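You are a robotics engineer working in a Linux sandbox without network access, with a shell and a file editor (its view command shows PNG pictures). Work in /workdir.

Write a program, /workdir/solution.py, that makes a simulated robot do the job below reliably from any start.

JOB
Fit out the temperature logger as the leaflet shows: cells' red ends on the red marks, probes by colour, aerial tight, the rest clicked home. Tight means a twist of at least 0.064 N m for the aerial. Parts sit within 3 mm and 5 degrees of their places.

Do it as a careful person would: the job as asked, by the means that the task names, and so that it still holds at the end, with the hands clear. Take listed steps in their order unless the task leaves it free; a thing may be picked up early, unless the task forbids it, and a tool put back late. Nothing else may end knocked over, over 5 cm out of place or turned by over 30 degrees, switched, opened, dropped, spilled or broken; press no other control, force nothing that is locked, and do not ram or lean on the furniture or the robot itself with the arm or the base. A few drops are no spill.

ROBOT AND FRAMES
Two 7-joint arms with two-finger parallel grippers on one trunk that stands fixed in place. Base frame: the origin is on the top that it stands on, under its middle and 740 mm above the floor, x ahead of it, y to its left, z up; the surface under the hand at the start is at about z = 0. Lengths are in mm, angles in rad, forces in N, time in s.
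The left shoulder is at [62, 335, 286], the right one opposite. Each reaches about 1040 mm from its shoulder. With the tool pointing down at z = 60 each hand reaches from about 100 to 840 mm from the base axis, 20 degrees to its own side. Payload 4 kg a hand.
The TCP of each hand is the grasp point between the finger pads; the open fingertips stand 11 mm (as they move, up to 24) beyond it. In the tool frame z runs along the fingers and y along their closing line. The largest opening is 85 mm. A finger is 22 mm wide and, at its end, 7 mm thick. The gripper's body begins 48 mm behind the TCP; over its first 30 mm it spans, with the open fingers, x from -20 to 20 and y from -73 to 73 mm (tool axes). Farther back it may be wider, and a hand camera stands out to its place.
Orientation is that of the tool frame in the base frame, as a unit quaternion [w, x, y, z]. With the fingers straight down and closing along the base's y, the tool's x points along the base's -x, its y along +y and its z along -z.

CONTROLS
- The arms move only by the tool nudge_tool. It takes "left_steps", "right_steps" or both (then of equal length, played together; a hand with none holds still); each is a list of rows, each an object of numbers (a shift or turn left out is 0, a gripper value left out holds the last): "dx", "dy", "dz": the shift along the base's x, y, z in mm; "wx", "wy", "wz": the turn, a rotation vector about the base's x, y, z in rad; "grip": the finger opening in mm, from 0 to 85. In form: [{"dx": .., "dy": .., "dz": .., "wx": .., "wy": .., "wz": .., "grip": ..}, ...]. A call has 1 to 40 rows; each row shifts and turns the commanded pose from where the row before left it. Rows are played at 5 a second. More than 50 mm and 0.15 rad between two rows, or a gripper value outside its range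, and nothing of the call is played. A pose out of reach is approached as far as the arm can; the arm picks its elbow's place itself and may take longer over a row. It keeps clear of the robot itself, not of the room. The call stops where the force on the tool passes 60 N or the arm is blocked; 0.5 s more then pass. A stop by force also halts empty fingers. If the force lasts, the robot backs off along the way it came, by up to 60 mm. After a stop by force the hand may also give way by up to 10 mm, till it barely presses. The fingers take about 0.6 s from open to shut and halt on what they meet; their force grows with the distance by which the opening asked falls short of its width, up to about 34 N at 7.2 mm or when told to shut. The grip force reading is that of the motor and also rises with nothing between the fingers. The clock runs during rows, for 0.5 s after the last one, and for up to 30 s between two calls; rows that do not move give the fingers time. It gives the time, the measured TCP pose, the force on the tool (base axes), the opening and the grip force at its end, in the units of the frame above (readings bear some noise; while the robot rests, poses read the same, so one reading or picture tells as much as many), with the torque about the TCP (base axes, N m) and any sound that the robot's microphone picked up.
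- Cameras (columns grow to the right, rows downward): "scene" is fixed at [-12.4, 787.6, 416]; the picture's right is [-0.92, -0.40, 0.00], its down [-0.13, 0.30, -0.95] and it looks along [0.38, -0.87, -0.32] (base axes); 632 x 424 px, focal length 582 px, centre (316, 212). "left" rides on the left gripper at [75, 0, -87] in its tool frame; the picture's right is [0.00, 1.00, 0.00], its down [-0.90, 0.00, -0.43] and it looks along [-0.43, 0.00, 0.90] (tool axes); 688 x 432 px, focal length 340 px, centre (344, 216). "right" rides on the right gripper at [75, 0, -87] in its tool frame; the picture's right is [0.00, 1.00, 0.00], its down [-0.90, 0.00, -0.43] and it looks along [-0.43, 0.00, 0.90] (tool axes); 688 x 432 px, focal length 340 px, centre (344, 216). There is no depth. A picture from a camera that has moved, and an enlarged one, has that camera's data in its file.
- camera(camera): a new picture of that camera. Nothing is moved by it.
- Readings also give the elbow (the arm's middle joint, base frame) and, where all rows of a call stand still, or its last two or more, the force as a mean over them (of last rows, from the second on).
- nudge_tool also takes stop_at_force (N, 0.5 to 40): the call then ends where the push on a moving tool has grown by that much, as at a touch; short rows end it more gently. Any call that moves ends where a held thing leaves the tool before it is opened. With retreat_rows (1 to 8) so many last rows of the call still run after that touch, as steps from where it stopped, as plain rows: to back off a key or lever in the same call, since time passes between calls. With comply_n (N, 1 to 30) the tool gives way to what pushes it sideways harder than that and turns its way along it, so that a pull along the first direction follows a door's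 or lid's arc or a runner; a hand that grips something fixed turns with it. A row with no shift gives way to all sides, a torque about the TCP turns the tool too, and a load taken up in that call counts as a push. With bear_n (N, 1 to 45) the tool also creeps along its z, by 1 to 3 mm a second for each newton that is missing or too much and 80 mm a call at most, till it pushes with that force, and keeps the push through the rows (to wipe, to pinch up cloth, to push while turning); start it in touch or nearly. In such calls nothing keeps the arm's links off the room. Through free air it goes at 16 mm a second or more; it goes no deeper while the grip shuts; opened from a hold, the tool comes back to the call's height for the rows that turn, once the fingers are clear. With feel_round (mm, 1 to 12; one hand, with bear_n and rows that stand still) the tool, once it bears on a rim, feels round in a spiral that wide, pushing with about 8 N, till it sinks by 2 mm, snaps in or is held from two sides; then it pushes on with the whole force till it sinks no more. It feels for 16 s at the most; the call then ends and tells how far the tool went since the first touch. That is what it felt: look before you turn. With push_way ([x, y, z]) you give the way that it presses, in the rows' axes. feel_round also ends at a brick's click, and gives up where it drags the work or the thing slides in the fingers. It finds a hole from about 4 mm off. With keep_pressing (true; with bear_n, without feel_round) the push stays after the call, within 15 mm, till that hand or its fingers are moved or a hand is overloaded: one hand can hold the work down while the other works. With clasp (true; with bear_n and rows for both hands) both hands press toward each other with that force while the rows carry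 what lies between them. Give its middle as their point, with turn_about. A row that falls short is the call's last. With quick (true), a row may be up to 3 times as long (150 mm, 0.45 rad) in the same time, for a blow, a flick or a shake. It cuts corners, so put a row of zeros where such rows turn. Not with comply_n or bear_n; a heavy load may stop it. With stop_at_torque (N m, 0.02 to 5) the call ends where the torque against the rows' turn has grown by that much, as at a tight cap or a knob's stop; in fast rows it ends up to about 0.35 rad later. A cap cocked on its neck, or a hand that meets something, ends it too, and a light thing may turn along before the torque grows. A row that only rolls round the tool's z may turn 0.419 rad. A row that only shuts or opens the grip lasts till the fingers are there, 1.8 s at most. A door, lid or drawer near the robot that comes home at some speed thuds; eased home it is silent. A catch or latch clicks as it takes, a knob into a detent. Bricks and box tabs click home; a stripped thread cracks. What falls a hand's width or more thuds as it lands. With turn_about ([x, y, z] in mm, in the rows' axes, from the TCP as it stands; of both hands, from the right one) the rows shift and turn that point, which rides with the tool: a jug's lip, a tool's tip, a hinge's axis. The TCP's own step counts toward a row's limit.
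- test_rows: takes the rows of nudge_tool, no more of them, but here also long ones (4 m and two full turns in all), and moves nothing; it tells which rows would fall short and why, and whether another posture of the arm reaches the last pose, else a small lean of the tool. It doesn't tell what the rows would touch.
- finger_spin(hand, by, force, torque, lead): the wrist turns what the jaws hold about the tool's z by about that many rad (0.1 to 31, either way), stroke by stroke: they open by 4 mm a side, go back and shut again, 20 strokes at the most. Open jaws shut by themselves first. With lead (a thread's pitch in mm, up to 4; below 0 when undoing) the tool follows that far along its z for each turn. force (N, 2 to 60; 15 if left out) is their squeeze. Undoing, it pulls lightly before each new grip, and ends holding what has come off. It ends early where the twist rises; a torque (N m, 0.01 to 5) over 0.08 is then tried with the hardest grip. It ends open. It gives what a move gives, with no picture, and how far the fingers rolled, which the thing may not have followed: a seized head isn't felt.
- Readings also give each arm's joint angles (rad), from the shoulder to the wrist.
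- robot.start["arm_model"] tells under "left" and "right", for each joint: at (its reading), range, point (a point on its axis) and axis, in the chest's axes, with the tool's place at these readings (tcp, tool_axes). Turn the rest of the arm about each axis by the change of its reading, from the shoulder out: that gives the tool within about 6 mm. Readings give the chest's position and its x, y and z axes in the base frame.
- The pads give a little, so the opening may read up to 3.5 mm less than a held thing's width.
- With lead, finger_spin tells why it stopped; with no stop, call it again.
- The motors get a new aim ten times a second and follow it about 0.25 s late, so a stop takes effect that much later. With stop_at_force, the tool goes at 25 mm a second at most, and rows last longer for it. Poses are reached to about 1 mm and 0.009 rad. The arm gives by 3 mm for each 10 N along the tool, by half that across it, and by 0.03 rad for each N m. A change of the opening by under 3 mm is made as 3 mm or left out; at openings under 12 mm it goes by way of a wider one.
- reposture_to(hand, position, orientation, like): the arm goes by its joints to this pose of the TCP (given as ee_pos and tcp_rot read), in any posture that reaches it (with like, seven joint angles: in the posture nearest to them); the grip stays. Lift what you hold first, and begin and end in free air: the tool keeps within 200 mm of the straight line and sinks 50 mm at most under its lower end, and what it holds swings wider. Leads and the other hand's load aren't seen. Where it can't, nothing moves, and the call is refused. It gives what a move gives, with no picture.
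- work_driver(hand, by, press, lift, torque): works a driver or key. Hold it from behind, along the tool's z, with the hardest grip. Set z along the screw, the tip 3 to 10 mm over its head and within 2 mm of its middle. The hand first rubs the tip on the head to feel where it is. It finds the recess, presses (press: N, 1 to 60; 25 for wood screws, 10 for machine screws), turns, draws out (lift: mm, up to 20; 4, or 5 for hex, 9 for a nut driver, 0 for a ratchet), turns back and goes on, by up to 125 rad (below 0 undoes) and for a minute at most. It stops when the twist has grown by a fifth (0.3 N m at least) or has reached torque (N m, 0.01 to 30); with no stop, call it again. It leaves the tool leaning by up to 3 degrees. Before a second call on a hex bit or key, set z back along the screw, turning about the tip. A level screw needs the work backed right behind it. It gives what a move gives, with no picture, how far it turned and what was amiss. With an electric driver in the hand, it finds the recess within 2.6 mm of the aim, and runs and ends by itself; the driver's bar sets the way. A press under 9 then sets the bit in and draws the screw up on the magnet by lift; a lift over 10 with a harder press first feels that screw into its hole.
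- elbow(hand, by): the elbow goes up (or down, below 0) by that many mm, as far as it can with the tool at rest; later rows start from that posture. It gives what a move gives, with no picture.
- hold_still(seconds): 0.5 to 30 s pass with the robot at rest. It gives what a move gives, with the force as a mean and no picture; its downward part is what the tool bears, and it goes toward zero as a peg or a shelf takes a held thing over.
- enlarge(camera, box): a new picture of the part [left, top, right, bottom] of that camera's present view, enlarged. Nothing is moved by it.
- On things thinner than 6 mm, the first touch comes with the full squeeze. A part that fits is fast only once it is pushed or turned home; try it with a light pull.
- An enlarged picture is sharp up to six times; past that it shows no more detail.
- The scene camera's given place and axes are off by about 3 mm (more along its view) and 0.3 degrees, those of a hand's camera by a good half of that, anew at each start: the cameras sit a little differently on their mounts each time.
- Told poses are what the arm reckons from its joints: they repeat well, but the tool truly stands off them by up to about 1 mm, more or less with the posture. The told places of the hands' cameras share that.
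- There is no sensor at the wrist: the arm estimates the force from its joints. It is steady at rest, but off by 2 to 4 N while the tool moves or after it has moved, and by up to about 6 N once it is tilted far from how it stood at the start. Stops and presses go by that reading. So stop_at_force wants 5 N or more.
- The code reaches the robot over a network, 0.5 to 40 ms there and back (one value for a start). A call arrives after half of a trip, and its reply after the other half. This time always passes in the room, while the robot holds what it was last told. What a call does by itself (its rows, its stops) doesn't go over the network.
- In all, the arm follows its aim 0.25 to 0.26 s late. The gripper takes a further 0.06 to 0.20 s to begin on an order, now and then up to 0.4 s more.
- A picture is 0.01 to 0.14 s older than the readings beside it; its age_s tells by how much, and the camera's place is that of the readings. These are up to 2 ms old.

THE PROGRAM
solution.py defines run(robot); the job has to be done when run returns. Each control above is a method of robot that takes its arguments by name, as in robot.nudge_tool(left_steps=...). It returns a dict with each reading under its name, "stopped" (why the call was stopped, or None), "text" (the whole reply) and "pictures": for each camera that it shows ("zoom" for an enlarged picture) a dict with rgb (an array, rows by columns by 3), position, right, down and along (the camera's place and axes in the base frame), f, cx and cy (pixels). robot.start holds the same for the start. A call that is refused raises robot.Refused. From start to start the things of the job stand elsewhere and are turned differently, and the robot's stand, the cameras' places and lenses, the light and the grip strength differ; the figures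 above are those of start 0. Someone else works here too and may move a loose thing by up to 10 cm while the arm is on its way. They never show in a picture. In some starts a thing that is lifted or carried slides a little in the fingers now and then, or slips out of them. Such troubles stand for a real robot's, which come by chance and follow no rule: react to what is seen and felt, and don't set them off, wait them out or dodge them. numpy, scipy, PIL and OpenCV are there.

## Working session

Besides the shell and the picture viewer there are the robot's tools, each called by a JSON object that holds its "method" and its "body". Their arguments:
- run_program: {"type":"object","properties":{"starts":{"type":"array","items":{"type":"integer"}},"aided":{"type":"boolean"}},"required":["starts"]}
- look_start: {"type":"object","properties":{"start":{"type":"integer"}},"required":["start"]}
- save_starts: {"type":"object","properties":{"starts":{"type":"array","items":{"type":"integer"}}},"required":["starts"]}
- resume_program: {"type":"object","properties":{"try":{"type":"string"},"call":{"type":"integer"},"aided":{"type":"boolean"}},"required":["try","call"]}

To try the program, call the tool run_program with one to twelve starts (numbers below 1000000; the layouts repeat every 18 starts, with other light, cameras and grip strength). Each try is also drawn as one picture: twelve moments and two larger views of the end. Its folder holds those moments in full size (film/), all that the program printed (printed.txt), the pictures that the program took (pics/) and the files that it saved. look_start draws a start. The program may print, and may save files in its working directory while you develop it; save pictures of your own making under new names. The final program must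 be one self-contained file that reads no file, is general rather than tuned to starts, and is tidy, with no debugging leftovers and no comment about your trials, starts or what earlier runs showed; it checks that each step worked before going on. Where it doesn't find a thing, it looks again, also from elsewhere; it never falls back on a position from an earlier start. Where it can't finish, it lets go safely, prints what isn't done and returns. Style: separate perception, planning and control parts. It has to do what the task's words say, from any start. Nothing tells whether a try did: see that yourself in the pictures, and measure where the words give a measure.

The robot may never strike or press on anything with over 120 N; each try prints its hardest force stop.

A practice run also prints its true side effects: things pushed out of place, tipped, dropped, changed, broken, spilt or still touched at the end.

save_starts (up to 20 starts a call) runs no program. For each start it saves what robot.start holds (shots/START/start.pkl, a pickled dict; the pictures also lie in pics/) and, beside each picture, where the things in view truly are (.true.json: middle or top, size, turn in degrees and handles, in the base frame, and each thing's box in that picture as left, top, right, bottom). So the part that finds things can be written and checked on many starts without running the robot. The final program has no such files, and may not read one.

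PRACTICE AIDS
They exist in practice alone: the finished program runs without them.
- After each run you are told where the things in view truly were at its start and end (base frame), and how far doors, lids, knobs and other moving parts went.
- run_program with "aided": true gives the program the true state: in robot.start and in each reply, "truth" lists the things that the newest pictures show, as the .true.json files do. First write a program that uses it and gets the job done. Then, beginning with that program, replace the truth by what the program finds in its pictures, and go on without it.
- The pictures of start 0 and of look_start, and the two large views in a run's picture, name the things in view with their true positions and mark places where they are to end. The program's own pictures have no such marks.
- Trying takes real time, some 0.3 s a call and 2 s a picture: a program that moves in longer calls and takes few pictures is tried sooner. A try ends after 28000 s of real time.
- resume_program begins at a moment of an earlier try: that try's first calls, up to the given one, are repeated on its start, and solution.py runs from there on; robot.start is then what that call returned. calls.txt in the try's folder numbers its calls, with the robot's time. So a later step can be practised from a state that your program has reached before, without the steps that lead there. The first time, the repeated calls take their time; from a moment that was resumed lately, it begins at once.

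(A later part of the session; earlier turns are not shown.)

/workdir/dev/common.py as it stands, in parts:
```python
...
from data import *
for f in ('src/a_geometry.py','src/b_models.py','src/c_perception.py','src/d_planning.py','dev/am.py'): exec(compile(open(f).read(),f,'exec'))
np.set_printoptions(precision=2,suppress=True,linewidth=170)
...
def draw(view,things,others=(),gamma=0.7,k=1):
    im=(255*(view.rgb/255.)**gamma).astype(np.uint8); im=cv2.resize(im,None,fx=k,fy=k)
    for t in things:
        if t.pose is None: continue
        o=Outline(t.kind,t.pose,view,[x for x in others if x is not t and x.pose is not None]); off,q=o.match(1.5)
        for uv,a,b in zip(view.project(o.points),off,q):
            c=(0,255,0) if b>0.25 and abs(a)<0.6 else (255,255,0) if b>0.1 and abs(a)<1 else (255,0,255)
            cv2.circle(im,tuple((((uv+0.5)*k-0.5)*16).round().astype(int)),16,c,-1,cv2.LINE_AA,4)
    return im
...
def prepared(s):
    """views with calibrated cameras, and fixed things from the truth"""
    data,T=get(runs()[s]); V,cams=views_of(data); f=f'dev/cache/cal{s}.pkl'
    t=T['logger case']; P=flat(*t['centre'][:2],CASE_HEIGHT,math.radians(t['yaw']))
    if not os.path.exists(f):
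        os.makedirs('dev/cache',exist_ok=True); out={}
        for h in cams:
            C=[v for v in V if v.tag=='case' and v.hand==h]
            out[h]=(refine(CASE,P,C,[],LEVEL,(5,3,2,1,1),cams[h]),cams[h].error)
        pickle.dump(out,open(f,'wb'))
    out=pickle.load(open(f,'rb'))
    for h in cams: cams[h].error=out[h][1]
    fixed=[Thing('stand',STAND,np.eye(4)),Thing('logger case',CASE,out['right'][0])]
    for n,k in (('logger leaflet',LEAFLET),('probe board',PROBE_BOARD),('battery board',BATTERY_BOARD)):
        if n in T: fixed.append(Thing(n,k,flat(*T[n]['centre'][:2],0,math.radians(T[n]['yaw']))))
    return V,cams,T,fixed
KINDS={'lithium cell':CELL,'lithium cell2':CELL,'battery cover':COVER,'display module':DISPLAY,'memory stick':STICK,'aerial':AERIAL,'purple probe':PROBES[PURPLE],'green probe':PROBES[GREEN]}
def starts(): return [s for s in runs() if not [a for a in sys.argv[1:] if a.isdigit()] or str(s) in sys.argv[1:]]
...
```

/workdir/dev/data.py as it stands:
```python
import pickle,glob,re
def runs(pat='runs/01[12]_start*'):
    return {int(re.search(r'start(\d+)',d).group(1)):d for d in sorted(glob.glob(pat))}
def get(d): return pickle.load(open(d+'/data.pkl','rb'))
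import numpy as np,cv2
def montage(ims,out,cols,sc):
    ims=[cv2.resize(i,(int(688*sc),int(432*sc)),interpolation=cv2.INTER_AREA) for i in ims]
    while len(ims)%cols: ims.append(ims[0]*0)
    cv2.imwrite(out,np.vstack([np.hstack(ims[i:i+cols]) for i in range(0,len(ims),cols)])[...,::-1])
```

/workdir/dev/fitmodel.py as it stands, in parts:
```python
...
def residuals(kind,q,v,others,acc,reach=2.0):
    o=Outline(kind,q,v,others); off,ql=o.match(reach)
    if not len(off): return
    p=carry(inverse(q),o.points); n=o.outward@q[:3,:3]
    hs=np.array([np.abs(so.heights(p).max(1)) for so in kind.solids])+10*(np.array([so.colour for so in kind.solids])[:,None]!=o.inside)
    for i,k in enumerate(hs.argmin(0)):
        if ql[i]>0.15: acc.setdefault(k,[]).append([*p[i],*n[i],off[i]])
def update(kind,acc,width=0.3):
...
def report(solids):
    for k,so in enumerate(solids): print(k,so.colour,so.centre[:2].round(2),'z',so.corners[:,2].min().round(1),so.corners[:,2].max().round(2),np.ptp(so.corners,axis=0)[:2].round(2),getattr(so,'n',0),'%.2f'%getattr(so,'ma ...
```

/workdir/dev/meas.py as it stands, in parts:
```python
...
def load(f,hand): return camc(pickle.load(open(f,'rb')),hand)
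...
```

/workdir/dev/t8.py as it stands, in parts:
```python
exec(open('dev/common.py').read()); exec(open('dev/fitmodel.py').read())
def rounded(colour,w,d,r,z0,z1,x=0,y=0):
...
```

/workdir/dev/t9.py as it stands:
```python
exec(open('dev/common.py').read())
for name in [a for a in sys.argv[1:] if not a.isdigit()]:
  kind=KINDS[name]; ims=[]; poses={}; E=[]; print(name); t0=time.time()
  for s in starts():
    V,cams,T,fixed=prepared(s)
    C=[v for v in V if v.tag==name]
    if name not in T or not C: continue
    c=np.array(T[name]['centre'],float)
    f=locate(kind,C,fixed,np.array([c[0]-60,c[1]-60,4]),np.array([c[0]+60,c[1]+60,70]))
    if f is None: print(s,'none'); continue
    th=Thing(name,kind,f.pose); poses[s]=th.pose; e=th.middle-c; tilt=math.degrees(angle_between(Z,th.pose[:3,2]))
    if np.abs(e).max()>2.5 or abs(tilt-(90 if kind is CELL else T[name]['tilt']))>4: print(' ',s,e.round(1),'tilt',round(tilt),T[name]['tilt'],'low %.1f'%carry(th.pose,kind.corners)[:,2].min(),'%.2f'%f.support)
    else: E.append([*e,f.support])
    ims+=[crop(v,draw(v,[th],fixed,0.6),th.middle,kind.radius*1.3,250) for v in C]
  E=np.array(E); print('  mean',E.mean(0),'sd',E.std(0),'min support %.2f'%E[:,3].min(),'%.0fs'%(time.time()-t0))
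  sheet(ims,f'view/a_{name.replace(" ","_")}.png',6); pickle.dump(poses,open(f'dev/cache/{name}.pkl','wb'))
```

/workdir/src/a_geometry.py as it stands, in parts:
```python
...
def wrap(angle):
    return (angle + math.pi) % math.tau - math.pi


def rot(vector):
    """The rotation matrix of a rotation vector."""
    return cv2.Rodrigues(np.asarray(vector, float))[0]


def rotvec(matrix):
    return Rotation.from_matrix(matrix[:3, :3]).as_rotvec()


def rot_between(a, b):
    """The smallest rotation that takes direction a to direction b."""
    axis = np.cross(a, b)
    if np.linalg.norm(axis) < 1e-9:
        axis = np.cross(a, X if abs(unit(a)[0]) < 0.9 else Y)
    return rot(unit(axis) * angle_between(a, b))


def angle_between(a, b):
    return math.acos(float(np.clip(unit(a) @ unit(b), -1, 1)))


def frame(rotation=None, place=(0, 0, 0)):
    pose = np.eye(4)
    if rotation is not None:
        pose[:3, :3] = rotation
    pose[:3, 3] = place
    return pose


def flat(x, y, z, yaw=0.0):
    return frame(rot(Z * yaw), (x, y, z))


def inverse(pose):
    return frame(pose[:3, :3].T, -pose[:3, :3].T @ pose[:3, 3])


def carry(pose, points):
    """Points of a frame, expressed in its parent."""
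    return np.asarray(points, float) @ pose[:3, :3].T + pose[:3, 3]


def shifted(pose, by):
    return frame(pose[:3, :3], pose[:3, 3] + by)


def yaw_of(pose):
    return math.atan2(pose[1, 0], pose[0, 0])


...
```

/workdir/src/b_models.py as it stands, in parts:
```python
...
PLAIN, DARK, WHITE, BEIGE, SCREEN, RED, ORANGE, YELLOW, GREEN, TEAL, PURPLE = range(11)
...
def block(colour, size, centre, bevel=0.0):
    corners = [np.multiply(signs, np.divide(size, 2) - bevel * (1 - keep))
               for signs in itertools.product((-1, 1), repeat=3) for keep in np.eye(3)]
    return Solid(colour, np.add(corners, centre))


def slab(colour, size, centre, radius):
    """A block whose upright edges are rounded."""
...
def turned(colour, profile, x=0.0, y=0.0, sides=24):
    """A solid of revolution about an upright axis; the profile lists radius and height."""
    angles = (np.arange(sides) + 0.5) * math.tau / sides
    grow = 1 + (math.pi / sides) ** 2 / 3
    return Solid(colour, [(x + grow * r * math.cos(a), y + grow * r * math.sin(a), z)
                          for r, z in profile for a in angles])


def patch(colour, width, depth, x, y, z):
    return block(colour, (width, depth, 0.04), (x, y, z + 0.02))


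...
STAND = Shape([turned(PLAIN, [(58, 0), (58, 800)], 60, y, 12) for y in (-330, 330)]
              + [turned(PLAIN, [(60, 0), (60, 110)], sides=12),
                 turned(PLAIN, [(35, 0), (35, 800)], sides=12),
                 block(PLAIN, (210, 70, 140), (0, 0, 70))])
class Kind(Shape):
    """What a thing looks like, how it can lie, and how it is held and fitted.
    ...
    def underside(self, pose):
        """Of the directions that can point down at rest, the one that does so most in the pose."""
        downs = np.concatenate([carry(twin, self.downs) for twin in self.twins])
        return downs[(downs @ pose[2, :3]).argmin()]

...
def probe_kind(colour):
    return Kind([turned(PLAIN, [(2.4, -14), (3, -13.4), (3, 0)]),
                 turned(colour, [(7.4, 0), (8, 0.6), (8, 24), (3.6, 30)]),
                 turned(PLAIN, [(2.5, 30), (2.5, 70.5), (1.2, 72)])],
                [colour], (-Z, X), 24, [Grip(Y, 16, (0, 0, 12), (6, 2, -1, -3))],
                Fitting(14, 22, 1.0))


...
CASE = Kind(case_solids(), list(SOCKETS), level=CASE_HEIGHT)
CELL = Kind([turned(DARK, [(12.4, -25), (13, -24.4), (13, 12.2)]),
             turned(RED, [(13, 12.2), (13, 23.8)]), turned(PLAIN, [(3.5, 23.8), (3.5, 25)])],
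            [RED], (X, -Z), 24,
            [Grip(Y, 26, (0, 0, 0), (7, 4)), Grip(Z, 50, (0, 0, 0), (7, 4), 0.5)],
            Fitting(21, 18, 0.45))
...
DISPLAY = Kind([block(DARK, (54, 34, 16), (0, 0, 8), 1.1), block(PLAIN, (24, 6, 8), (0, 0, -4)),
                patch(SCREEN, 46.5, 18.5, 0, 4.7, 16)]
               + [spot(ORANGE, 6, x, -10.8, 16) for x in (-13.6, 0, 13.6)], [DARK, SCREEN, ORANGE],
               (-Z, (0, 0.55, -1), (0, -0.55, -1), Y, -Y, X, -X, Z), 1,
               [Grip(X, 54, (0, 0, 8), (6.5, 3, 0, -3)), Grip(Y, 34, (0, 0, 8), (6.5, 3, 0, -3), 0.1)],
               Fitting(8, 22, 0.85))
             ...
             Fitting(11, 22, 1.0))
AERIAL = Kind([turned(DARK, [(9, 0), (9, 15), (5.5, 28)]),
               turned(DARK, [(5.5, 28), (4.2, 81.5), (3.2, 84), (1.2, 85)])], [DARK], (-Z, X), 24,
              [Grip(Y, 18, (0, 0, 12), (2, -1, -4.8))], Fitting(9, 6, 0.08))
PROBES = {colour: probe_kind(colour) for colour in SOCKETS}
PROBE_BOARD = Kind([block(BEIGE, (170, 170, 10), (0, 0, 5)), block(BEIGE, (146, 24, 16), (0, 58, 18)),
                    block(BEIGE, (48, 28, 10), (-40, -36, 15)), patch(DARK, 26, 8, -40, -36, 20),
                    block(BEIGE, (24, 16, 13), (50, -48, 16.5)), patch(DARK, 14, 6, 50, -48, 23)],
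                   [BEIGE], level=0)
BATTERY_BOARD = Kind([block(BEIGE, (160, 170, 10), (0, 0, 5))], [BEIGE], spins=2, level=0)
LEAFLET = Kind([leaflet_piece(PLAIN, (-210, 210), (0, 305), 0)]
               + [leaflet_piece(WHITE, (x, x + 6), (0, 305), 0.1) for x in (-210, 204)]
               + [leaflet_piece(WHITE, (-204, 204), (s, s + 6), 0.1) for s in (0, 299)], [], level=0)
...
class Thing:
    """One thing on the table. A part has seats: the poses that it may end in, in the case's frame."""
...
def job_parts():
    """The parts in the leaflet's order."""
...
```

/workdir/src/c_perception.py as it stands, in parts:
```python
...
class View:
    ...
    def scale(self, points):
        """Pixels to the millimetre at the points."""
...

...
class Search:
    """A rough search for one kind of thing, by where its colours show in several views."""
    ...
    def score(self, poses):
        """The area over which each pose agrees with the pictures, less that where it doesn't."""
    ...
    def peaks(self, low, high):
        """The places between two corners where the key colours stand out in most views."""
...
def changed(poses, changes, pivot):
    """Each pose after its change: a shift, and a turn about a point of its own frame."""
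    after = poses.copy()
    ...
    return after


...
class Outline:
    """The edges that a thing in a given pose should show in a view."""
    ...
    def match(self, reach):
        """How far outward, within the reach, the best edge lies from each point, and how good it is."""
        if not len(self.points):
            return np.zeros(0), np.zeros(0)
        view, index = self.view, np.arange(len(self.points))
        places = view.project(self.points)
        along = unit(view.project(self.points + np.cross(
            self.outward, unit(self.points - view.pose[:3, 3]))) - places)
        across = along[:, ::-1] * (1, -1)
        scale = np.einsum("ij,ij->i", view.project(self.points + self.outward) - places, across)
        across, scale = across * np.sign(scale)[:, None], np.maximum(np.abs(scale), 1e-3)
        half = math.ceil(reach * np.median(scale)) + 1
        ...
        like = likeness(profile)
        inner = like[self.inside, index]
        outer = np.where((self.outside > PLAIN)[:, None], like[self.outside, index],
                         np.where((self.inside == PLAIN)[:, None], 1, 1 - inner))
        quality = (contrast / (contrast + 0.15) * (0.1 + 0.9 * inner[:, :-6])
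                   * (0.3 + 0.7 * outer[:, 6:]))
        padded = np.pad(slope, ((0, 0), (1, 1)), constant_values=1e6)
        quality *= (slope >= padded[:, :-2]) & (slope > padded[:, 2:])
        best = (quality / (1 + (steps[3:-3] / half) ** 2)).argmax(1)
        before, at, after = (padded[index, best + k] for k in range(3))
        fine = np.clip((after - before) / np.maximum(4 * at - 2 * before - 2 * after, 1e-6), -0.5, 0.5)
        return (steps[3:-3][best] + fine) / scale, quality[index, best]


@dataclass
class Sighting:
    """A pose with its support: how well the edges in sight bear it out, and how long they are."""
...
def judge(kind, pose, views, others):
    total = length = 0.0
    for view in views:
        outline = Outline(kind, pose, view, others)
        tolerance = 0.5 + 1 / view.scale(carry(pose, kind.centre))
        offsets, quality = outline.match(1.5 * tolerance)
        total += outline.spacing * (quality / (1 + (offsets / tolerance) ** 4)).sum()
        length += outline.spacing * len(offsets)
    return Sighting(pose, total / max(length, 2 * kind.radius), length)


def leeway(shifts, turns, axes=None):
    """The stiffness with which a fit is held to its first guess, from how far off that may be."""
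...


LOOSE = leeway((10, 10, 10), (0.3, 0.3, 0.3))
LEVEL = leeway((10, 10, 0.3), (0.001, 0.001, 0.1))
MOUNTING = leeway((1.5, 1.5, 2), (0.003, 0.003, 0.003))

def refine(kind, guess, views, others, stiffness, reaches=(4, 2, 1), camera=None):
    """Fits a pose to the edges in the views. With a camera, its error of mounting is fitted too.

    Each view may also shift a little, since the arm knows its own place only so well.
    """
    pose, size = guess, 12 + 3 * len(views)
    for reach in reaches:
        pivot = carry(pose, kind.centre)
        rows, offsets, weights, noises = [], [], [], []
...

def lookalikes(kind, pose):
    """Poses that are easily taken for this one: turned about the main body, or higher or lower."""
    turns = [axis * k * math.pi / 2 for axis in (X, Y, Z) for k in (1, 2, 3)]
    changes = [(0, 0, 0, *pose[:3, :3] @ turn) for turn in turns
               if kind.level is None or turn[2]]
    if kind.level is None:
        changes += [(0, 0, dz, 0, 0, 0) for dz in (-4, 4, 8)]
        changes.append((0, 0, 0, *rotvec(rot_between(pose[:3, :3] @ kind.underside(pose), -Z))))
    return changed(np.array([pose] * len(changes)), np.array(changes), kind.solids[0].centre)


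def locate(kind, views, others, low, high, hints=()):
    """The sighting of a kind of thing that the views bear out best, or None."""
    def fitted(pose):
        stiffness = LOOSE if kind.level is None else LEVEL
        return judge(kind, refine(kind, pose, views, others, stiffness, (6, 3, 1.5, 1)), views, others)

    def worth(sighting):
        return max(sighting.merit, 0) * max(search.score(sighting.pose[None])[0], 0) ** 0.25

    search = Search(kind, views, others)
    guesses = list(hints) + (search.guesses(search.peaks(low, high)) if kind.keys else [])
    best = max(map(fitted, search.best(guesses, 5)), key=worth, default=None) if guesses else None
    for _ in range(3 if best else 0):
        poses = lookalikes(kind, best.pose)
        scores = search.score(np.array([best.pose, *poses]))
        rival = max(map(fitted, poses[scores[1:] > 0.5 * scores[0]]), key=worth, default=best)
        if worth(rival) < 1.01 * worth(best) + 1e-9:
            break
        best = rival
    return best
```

View /workdir/view/a.png

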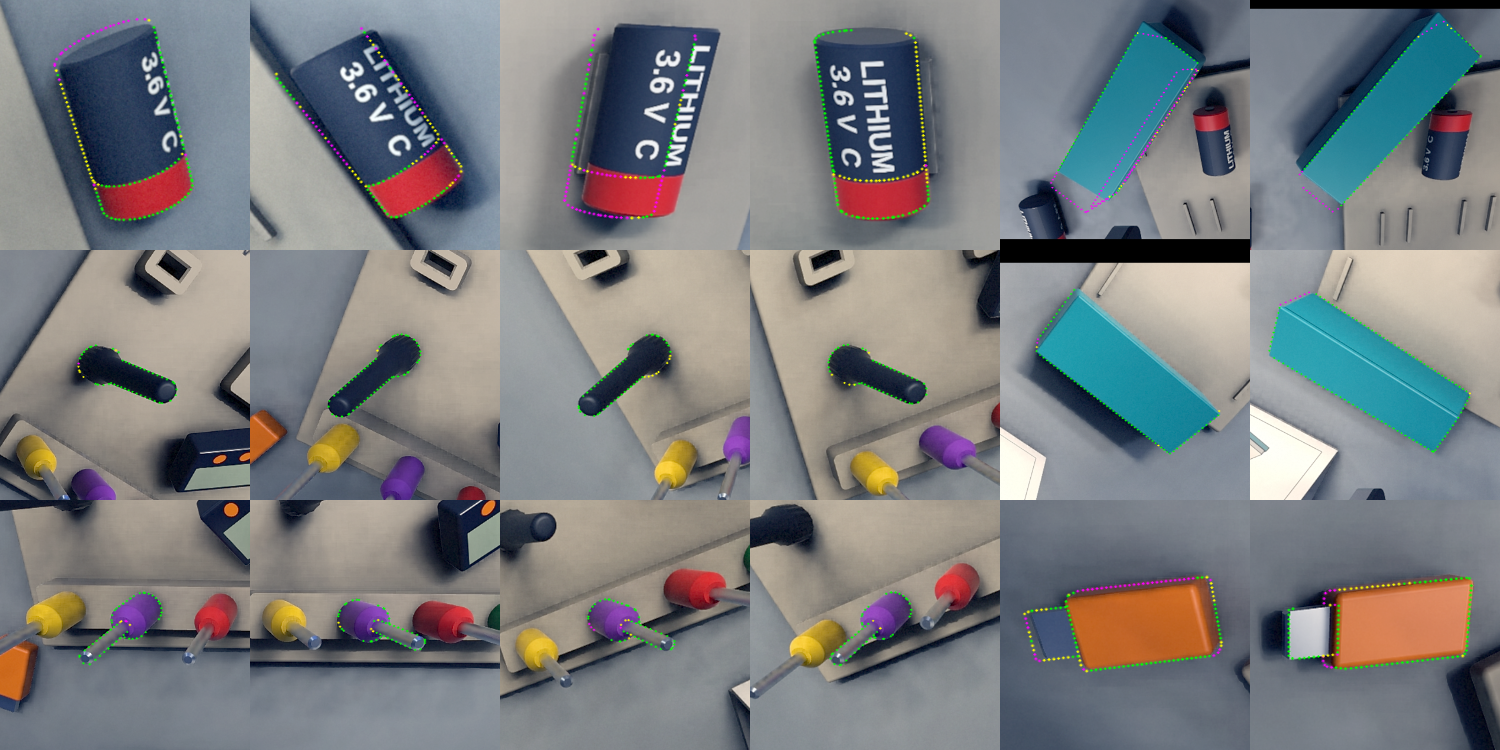

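```bash
cd /workdir && python3 - <<'EOF'
s=open('src/c_perception.py').read()
s=s.replace('''        """How far outward, within the reach, the best edge lies from each point, and how good it is."""
        if not len(self.points):
            return np.zeros(0), np.zeros(0)''','''        """For each point the three best edges within the reach: how far outward, and how good."""
        if not len(self.points):
            return np.zeros((0, 3)), np.zeros((0, 3))''')
a=s.index("        best = (quality / (1 + (steps"); b=s.index('@dataclass\nclass Sighting')
s=s[:a]+'''        best, index = np.argsort(-quality, axis=1)[:, :3], index[:, None]
        before, at, after = (padded[index, best + k] for k in range(3))
        fine = np.clip((after - before) / np.maximum(4 * at - 2 * before - 2 * after, 1e-6), -0.5, 0.5)
        return (steps[3:-3][best] + fine) / scale[:, None], quality[index, best]


'''+s[b:]
s=s.replace("(quality / (1 + (offsets / tolerance) ** 4)).sum()","(quality / (1 + (offsets / tolerance) ** 4)).max(1).sum()")
a=s.index('def refine'); b=s.index('def lookalikes')
s=s[:a]+'''def consensus(rows, offsets, quality, stiffness, reach):
    """The change of pose that brings most outline points onto edges, by a random search."""
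    random, step = np.random.default_rng(0), np.zeros(6)
    spread = np.linalg.inv(stiffness)
    every = np.s_[::1 + len(rows) // 250]
    for width in np.geomspace(reach / 4, reach / 10, 5):
        steps = random.multivariate_normal(step, spread, 200)
        misses = (steps @ rows[every].T)[..., None] - offsets[every]
        best = steps[np.argsort(-(quality[every] / (1 + (misses / width) ** 2)).max(2).sum(1))[:12]]
        step, spread = best.mean(0), 0.8 * np.cov(best.T) + 0.2 * spread
    return step


def refine(kind, guess, views, others, stiffness, reaches=(4, 2, 1), camera=None):
    """Fits a pose to the edges in the views. With a camera, its error of mounting is fitted too.

    Each view may also shift a little, since the arm knows its own place only so well.
    """
    pose, size = guess, 12 + 3 * len(views)
    for reach in reaches:
        pivot = carry(pose, kind.centre)
        columns = []
        for number, view in enumerate(views):
            outline = Outline(kind, pose, view, others)
            points, outward, axes = outline.points, outline.outward, view.pose[:3, :3]
            rows = np.zeros((len(points), size))
            rows[:, :3], rows[:, 3:6] = outward, np.cross(points - pivot, outward)
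            if view.camera is camera:
                rows[:, 6:9], rows[:, 9:12] = -outward @ axes, np.cross(outward, points - view.pose[:3, 3]) @ axes
            rows[:, 12 + 3 * number:15 + 3 * number] = outward
            columns.append((rows, *outline.match(reach), 0.2 + 0.4 / view.scale(points)[:, None]))
        rows, offsets, quality, noises = map(np.concatenate, zip(*columns))
        prior, drift, step = np.eye(size) / 0.3 ** 2, np.zeros(size), np.zeros(size)
        prior[:6, :6], prior[6:12, 6:12] = stiffness, MOUNTING
        drift[:6] = *(pivot - carry(guess, kind.centre)), *rotvec(pose @ inverse(guess))
        if camera:
            drift[6:12] = *camera.error[:3, 3], *rotvec(camera.error)
        elif reach > 2.5:
            near = leeway([reach / 2] * 3, [0.7 * reach / kind.radius] * 3)
            step[:6] = consensus(rows[:, :6], offsets, quality, stiffness + near, reach)
        for width in np.geomspace(reach if camera else min(reach, 1.2), reach / 8, 5):
            misses = ((rows @ step)[:, None] - offsets) / np.maximum(width, noises)
            trust = (quality / noises / (1 + misses ** 2)) ** 2
            step = np.linalg.solve(rows.T * trust.sum(1) @ rows + prior,
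                                   rows.T @ (trust * offsets).sum(1) - prior @ drift)
        pose = changed(pose[None], step[None, :6], kind.centre)[0]
        if camera:
            camera.error = camera.error @ frame(rot(step[9:12]), step[6:9])
    return pose


'''+s[b:]
s=s.replace("stiffness, (6, 3, 1.5, 1))","stiffness, (7, 3, 1))")
open('src/c_perception.py','w').write(s)
s=open('dev/common.py').read()
s=s.replace("off,q=o.match(1.5)","off,q=best_match(o,1.5)")
s+='''
def best_match(o,reach):
    off,q=o.match(reach); k=(q/(1+(off/reach)**2)).argmax(1) if len(q) else np.zeros(0,int); i=np.arange(len(k)); return off[i,k],q[i,k]
'''
open('dev/common.py','w').write(s)
s=open('dev/fitmodel.py').read().replace("off,ql=o.match(reach)","off,ql=best_match(o,reach)")
open('dev/fitmodel.py','w').write(s)
EOF
rm dev/cache/cal*; export OMP_NUM_THREADS=1 OPENBLAS_NUM_THREADS=1; python3 -c "
exec(open('dev/common.py').read())
for s in runs(): prepared(s)"; (python3 dev/t9.py 'lithium cell' 'lithium cell2' 'battery cover' 'purple probe' > /tmp/o1 & python3 dev/t9.py  'display module' 'memory stick' 'aerial' 'green probe'| grep -v 'tilt 0 0' > /tmp/o2; wait); cat /tmp/o1 /tmp/o2
```

```text
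lithium cell
  mean [-0.21 -0.15  0.12  0.59] sd [0.77 0.65 0.51 0.03] min support 0.51 17s
lithium cell2
  mean [-0.19 -0.11  0.05  0.6 ] sd [0.82 0.7  0.38 0.05] min support 0.49 16s
battery cover
  31 [ 1.4 -1.8  1.3] tilt 24 0 low 4.5 0.50
  mean [-0.06 -0.02 -0.16  0.66] sd [0.82 0.92 0.42 0.08] min support 0.44 22s
purple probe
  31 [-0.2 -1.1  2.5] tilt 0 0 low 14.5 0.51
  mean [-0.11  0.    1.69  0.56] sd [0.6  0.79 0.33 0.02] min support 0.49 18s
display module
  20 [33.6 74.2 20.3] tilt 90 29 low 24.1 0.24
  35 [ 61.7 -55.8  43.4] tilt 80 29 low 37.4 0.00
  mean [ 0.08 -0.09 -0.12  0.71] sd [0.56 0.78 0.42 0.06] min support 0.55 14s
memory stick
  19 [-0.3  0.7  2.3] tilt 101 90 low -2.7 0.49
  31 [-1.6  0.5 -3. ] tilt 94 90 low -5.8 0.45
  mean [-0.18 -0.13 -0.08  0.58] sd [0.66 0.79 0.39 0.06] min support 0.45 22s
aerial
  mean [-0.26  0.04  2.18  0.78] sd [0.68 0.28 0.18 0.02] min support 0.73 15s
green probe
  31 [ -9.7   2.7 -17.6] tilt 102 0 low 26.3 0.23
  mean [-0.11  0.14  1.69  0.58] sd [0.6  0.69 0.37 0.03] min support 0.52 19s
```

```bash
cd /workdir && cat > dev/t12.py <<'EOF'
exec(open('dev/common.py').read())
which=sys.argv[1]
def aerial(p): return Kind([turned(DARK,[(p[0],0),(p[0],p[1]),(p[2],p[3])]),turned(DARK,[(p[2],p[3]),(p[4],p[5]),(p[4]*.75,(p[5]+2*p[6])/3),(p[4]*.3,p[6])])],[DARK],spins=24)
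def probe(p): return Kind([turned(PLAIN,[(2.4,-14),(3,-13.4),(3,0)]),turned(PURPLE,[(p[0]-.6,0),(p[0],.6),(p[0],p[1]),(p[2],p[3])]),turned(PLAIN,[(p[4],p[3]),(p[4],p[5]-1.5),(1.2,p[5])])],[PURPLE],spins=24)
make,p,name,z={'a':(aerial,[9,15,5.5,28,4.2,81.5,85],'aerial',10),'p':(probe,[8,24,3.6,30,2.5,72],'purple probe',26)}[which]
poses=pickle.load(open(f'dev/cache/{name}.pkl','rb')); D=[]
for s in poses:
    if s==31: continue
    V,cams,T,fixed=prepared(s); D.append([flat(*poses[s][:2,3],z),[v for v in V if v.tag==name],fixed])
def f(p):
    K=make(p); t=0
    for P,C,fx in D:
        for v in C:
            o=Outline(K,P,v,[]); off,q=o.match(1.5); t+=(q/(1+(off/.35)**2)).max(1).mean()
    return t/len(D)/2
p=np.array(p,float)
for step in (1.5,1,.5,.25):
    K=make(p)
    for e in D: e[0]=refine(K,e[0],e[1],[],leeway((2,2,.3),(.002,.002,.01)),(2,1))
    best=f(p)
    for rep in range(2):
      for i in range(len(p)):
        for sg in (1,-1):
            while True:
                q=p.copy(); q[i]+=sg*step*(0.3 if p[i]<10 else 1); v=f(q)
                if v>best: best,p=v,q
                else: break
    print(step,p,'%.3f'%best,'z',np.mean([e[0][2,3] for e in D]))
EOF
export OMP_NUM_THREADS=1 OPENBLAS_NUM_THREADS=1; (python3 dev/t12.py a > /tmp/o1 & python3 dev/t12.py p > /tmp/o2; wait); cat /tmp/o1 /tmp/o2
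```

```text
1.5 [ 8.55 15.    5.5  28.    4.2  84.5  83.5 ] 0.462 z 10.238503097526838
1 [ 8.55 18.    5.8  28.    4.2  84.5  83.5 ] 0.655 z 10.329376914702223
0.5 [ 8.4  18.5   5.8  29.    4.35 84.   83.5 ] 0.708 z 10.384697977026375
0.25 [ 8.4  18.5   5.72 29.25  4.43 84.   83.5 ] 0.732 z 10.458858244044949
1.5 [ 8.   25.5   2.25 37.5   2.5  73.5 ] 0.426 z 26.178786234688953
1 [ 8.   26.5   1.05 37.5   2.5  73.5 ] 0.454 z 26.285543812546738
0.5 [ 7.85 26.5   1.05 37.5   2.5  73.5 ] 0.476 z 26.26514092526059
0.25 [ 7.85 26.5   1.05 37.5   2.5  73.25] 0.481 z 26.303559763315775
```

```bash
cd /workdir && python3 - <<'EOF'
s=open('src/b_models.py').read()
s=s.replace('''turned(colour, [(7.4, 0), (8, 0.6), (8, 24), (3.6, 30)]),
                 turned(PLAIN, [(2.5, 30), (2.5, 70.5), (1.2, 72)])],''','''turned(colour, [(7.4, 0), (7.9, 0.6), (7.9, 26.5), (3.4, 33.5)]),
                 turned(PLAIN, [(2.5, 33.5), (2.5, 71.3), (1.2, 72.8)])],''')
s=s.replace('''turned(DARK, [(9, 0), (9, 15), (5.5, 28)]),
               turned(DARK, [(5.5, 28), (4.2, 81.5), (3.2, 84), (1.2, 85)])]''','''turned(DARK, [(8.5, 0), (8.5, 19), (5.7, 29.5)]),
               turned(DARK, [(5.7, 29.5), (4.4, 83), (3.2, 84.6), (1.2, 85)])]''')
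open('src/b_models.py','w').write(s)
EOF
cat > dev/t13.py <<'EOF'
exec(open('dev/common.py').read()); exec(open('dev/fitmodel.py').read())
K=Kind([slab(BEIGE,(170,170,10),(0,0,5),2),slab(PLAIN,(146,24,16),(0,58,18),3),slab(PLAIN,(48,28,10),(-40,-36,15),3),patch(DARK,26,8,-40,-36,20),slab(PLAIN,(24,16,13),(50,-48,16.5),3),patch(DARK,14,6,50,-48,23)],[BEIGE],level=0)
D=[]
for s in runs():
    if s==31: continue
    V,cams,T,fixed=prepared(s); P=[t for t in fixed if t.name=='probe board'][0].pose
    C=[v for v in V if v.tag in('display module','memory stick','aerial','purple probe','green probe')]
    for v in V:
        if v not in C: v.rgb=None
    oth=[]
    for n in ('display module','memory stick','aerial'):
        p=pickle.load(open(f'dev/cache/{n}.pkl','rb'))
        if s in p: oth.append(Thing(n,KINDS[n],p[s]))
    D.append([P,C,oth]); 
    if len(D)==10: break
for it in range(5):
    acc={}
    for e in D:
        e[0]=refine(K,e[0],e[1],e[2],LEVEL,(2.4,1))
        for v in e[1]: residuals(K,e[0],v,e[2],acc,4 if it<2 else 1.5)
    sol=update(K,acc,1.0 if it<2 else .4); K=Kind(sol,[BEIGE],level=0)
report(sol)
ims=[draw(v,[Thing('b',K,e[0])],e[2],.6) for e in D[:3] for v in e[1][1::5]]
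montage(ims,'view/a.png',2,1)
EOF
python3 dev/t13.py
```

```text
0 3 [0.02 0.23] z 0.0 10.81 [168.58 168.54] 5706 0.20
1 0 [ 0.12 58.31] z 10.0 27.55 [143.82  21.87] 3888 0.21
2 0 [-39.97 -34.64] z 10.0 21.48 [47.96 28.08] 1400 0.23
3 1 [-39.94 -35.64] z 20.8 20.8 [25.96  8.7 ] 861 0.22
4 0 [ 50.05 -47.72] z 10.0 25.01 [23.71 15.94] 570 0.20
5 1 [ 50.05 -48.49] z 23.8 23.89 [13.51  6.77] 349 0.20
```

View /workdir/view/a.png

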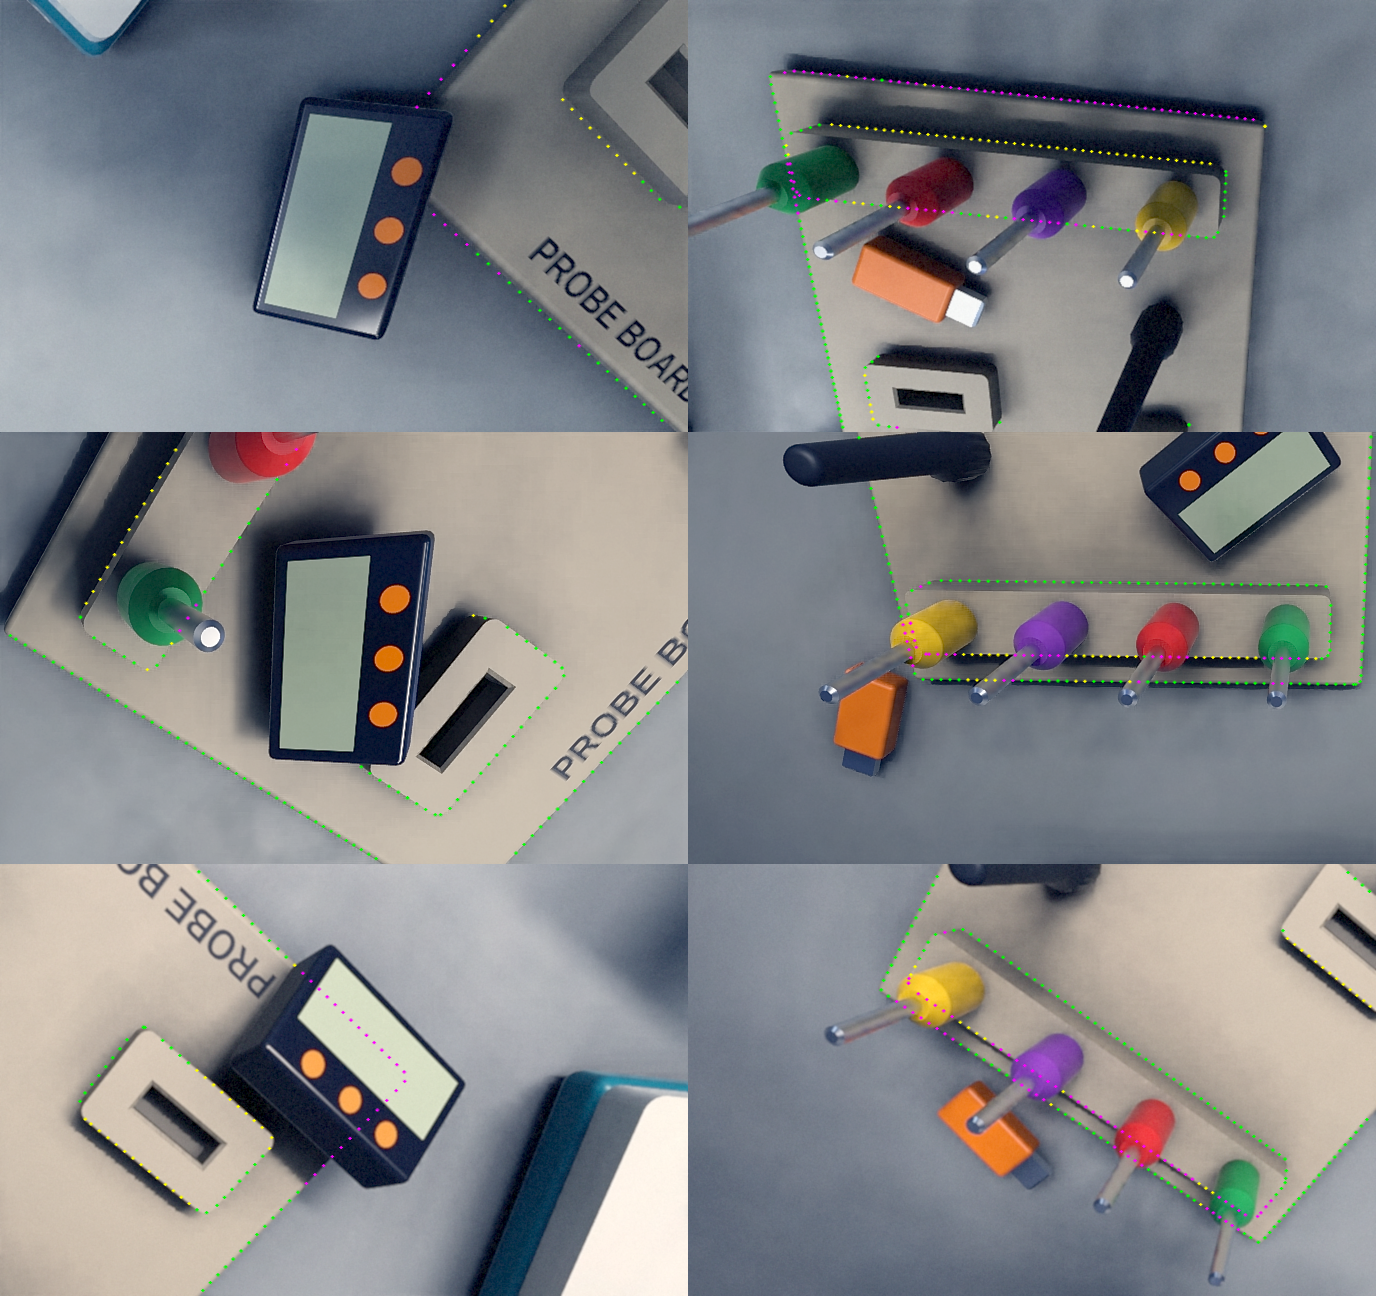

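```bash
cd /workdir && python3 - <<'EOF'
s=open('src/b_models.py').read()
a=s.index('PROBE_BOARD = '); b=s.index('LEAFLET = ')
s=s[:a]+'''PROBE_BOARD = Kind([block(BEIGE, (169.5, 169.5, 10), (0, 0, 5)), slab(PLAIN, (144, 22, 16), (0, 58, 18), 3),
                    slab(PLAIN, (48, 28, 10), (-40, -35, 15), 3), patch(DARK, 26, 8, -40, -35, 20),
                    slab(PLAIN, (24, 16, 14), (50, -48, 17), 3), patch(DARK, 13.5, 6.5, 50, -48, 24)],
                   [BEIGE], level=0)
BATTERY_BOARD = Kind([block(BEIGE, (159.5, 169.5, 10), (0, 0, 5))], [BEIGE], spins=2, level=0)
'''+s[b:]
open('src/b_models.py','w').write(s)
s=open('src/c_perception.py').read()
a=s.index('def lookalikes')
s=s[:a]+'''def lookalikes(kind, pose):
    """Poses that are easily taken for this one: turned about the main body, or shifted."""
    changes = [(0, 0, 0, *pose[:3, axis] * k * math.pi / 2)
               for axis in ((0, 1, 2) if kind.level is None else (2,)) for k in (1, 2, 3)]
    if kind is LEAFLET:
        changes = [(*pose[:3, 0] * slide, 0, 0, 0) for slide in range(-400, 401, 5)]
    elif kind.level is None:
        changes += [(0, 0, dz, 0, 0, 0) for dz in (-4, 4, 8)]
        changes.append((0, 0, 0, *rotvec(rot_between(pose[:3, :3] @ kind.underside(pose), -Z))))
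    return changed(np.array([pose] * len(changes)), np.array(changes), kind.solids[0].centre)


def locate(kind, views, others, low, high, hints=()):
    """The sighting of a kind of thing that the views bear out best, or None."""
    def fitted(pose):
        stiffness = LOOSE if kind.level is None else LEVEL
        return judge(kind, refine(kind, pose, views, others, stiffness, (7, 3, 1)), views, others)

    def worth(sighting):
        return max(sighting.merit, 0) * max(search.score(sighting.pose[None])[0], 0) ** 0.25

    search = Search(kind, views, others)
    guesses = list(hints) + (search.guesses(search.peaks(low, high)) if kind.keys else [])
    best = max(map(fitted, search.best(guesses, 5)), key=worth, default=None) if guesses else None
    for _ in range(3 if best else 0):
        poses = lookalikes(kind, best.pose)
        scores = search.score(poses) / max(search.score(best.pose[None])[0], 1)
        rivals = [poses[i] for i in np.argsort(-scores)[:13 if kind.level is None else 3] if scores[i] > 0.5]
        rival = max(map(fitted, rivals), key=worth, default=best)
        if worth(rival) < 1.01 * worth(best) + 1e-9:
            break
        best = rival
    return best
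'''
open('src/c_perception.py','w').write(s)
EOF
cat > dev/t5.py <<'EOF'
exec(open('dev/common.py').read())
LOW,HIGH=np.array([40,-600,5.]),np.array([660,660,65.])
for s in starts():
    V,cams,T,fixed=prepared(s); S=[v for v in V if v.tag=='survey']; cal={h:c.error for h,c in cams.items()}
    if s==31: cal['left']=np.eye(4)
    for c in cams.values(): c.error=np.eye(4)
    known=[Thing('stand',STAND,np.eye(4))]; out=[]; t0=time.time()
    L=[Thing('logger leaflet',LEAFLET),Thing('logger case',CASE),Thing('probe board',PROBE_BOARD),Thing('battery board',BATTERY_BOARD)]+job_parts()
    L=[x for x in L if x.kind not in(DISPLAY,AERIAL)]+[x for x in L if x.kind in(DISPLAY,AERIAL)]
    for th in L:
        if th.kind is PROBE_BOARD:
            for h,c in cams.items(): c.error=cal[h]
        hints=[flat(x,y,0,a) for x in range(420,720,12) for y in range(-300,400,100) for a in np.radians(np.arange(-120,-59,4))] if th.kind is LEAFLET else []
        f=locate(th.kind,S,known,LOW,HIGH,hints)
        if not f: out.append(th.name+' NONE'); continue
        th.pose=f.pose; known.append(th)
        c=[v for k,v in T.items() if th.name.split()[-1].replace('case','logger case') in k and (th.name in k or not(th.name.endswith(('probe','board'))))]
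        c=min(c,key=lambda v:np.linalg.norm(th.middle-v['centre'])); e=th.middle-c['centre']
        if th.kind.level is not None:
            e=th.pose[:2,3]-c['centre'][:2]; a=abs(math.degrees(wrap((yaw_of(th.pose)-math.radians(c['yaw']))*len(th.kind.twins))))
        else: a=abs(math.degrees(angle_between(Z,th.pose[:3,2]))-(90 if th.kind is CELL else c['tilt']))
        bad=np.linalg.norm(e)>(6 if th.kind is not LEAFLET else 12) or a>12
        out.append(('[%s %d %d° %.2f]'%(th.name,np.linalg.norm(e),a,f.support)) if bad else '%.2f'%f.support)
    print(s,'%.0fs'%(time.time()-t0),*out,flush=True)
    montage([draw(v,known[1:],known) for v in S],f'view/s{s}.png',2,1)
EOF
cat > dev/par.sh <<'EOF'
#!/bin/bash
export OMP_NUM_THREADS=1 OPENBLAS_NUM_THREADS=1
python3 "$@" $(seq 18 26) > /tmp/o1 2>&1 & python3 "$@" $(seq 27 35) > /tmp/o2 2>&1; wait; cat /tmp/o1 /tmp/o2
EOF
chmod +x dev/par.sh; dev/par.sh dev/t5.py
```

```text
18 22s 0.45 0.61 0.46 0.47 0.48 [second cell 8 1° 0.55] 0.69 0.57 0.51 0.55 0.53 0.57 [display 411 79° 0.13] 0.86
19 23s [logger leaflet 101 1° 0.12] [logger case 55 0° 0.22] 0.51 0.58 0.64 0.57 0.64 0.63 [purple probe 210 5° 0.09] [green probe 23 95° 0.25] [yellow probe 339 85° 0.32] [red probe 236 93° 0.38] 0.48 [aerial 301 90° 0.43]
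20 24s [logger leaflet 192 34° 0.07] [logger case 38 0° 0.20] 0.38 0.42 [first cell 5 28° 0.38] 0.43 0.68 [memory stick 3 20° 0.70] [purple probe 245 11° 0.05] [green probe 50 86° 0.11] 0.52 [red probe 230 108° 0.32] [display 284 128° 0.15] [aerial 149 81° 0.35]
21 29s 0.37 [logger case 59 0° 0.18] 0.48 [battery board 52 0° 0.19] 0.51 [second cell 11 0° 0.46] 0.76 0.53 [purple probe 366 4° 0.08] 0.62 [yellow probe 315 90° 0.27] [red probe 203 92° 0.28] [display 398 76° 0.13] 0.84
22 34s 0.39 0.57 0.46 0.46 0.49 [second cell 10 2° 0.46] 0.76 0.53 0.52 0.59 0.53 0.55 0.50 0.82
23 27s [logger leaflet 177 23° 0.07] 0.49 0.41 0.45 0.46 [second cell 353 10° 0.02] 0.79 0.52 [purple probe 362 4° 0.02] [green probe 309 2° 0.01] 0.45 0.41 [display 3 29° 0.34] [aerial 101 95° 0.38]
24 29s 0.40 [logger case 37 41° 0.07] 0.46 0.48 0.52 [second cell 5 15° 0.31] 0.67 0.60 0.50 0.54 0.56 0.52 [display 8 1° 0.30] 0.84
25 24s 0.38 0.57 [probe board 522 88° 0.25] [battery board 533 3° 0.50] 0.57 0.51 0.70 0.60 0.50 0.60 0.52 0.58 0.47 0.85
26 36s 0.44 0.53 0.44 0.39 0.52 0.43 0.72 0.58 0.50 0.53 0.51 0.55 [display 263 41° 0.31] 0.80
27 21s 0.37 0.50 0.49 0.56 [first cell 8 3° 0.53] [second cell 6 18° 0.36] 0.73 [memory stick 9 15° 0.59] 0.50 0.59 0.51 0.61 0.59 0.86
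28 24s 0.40 [logger case 44 44° 0.06] 0.44 0.40 0.46 0.58 0.79 0.55 0.53 0.58 0.53 0.56 [display 359 146° 0.15] [aerial 303 84° 0.47]
29 31s 0.35 0.49 0.45 0.58 [first cell 9 1° 0.45] 0.48 0.72 0.60 0.50 0.56 0.52 0.56 0.49 0.82
30 27s 0.42 0.57 0.46 0.51 0.57 [second cell 491 27° 0.16] 0.74 0.63 [purple probe 159 13° 0.08] 0.55 [yellow probe 26 111° 0.36] 0.56 0.41 [aerial 93 97° 0.42]
31 32s [logger leaflet 67 44° 0.07] 0.52 0.50 [battery board 15 0° 0.24] 0.44 [second cell 241 0° 0.38] 0.72 0.58 [purple probe 254 90° 0.04] [green probe 179 90° 0.03] 0.41 0.45 0.43 [aerial 549 93° 0.47]
32 29s 0.40 0.53 0.42 0.49 0.52 [second cell 7 2° 0.49] 0.70 0.65 [purple probe 358 7° 0.03] 0.54 [yellow probe 25 86° 0.21] [red probe 329 8° 0.04] 0.34 [aerial 87 103° 0.37]
33 29s 0.42 [logger case 61 4° 0.12] 0.45 0.54 0.54 [second cell 7 10° 0.42] 0.72 0.58 0.41 0.63 0.52 [red probe 137 81° 0.25] 0.47 0.82
34 26s 0.29 0.50 0.41 0.56 [first cell 10 3° 0.51] [second cell 9 9° 0.30] 0.76 0.69 0.45 0.50 0.57 0.51 0.40 [aerial 257 90° 0.46]
35 22s 0.30 0.36 0.44 0.50 0.48 0.39 0.69 0.57 0.44 0.54 0.49 0.49 0.31 [aerial 9 1° 0.82]
```

```bash
cd /workdir && python3 - <<'EOF'
import cv2,numpy as np
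ims=[cv2.resize(cv2.imread(f'view/s{s}.png'),None,fx=.55,fy=.55,interpolation=cv2.INTER_AREA) for s in (19,20,23,31)]
cv2.imwrite('view/a.png',np.vstack([np.hstack(ims[:2]),np.hstack(ims[2:])]))
EOF
```

```text
(no output)
```

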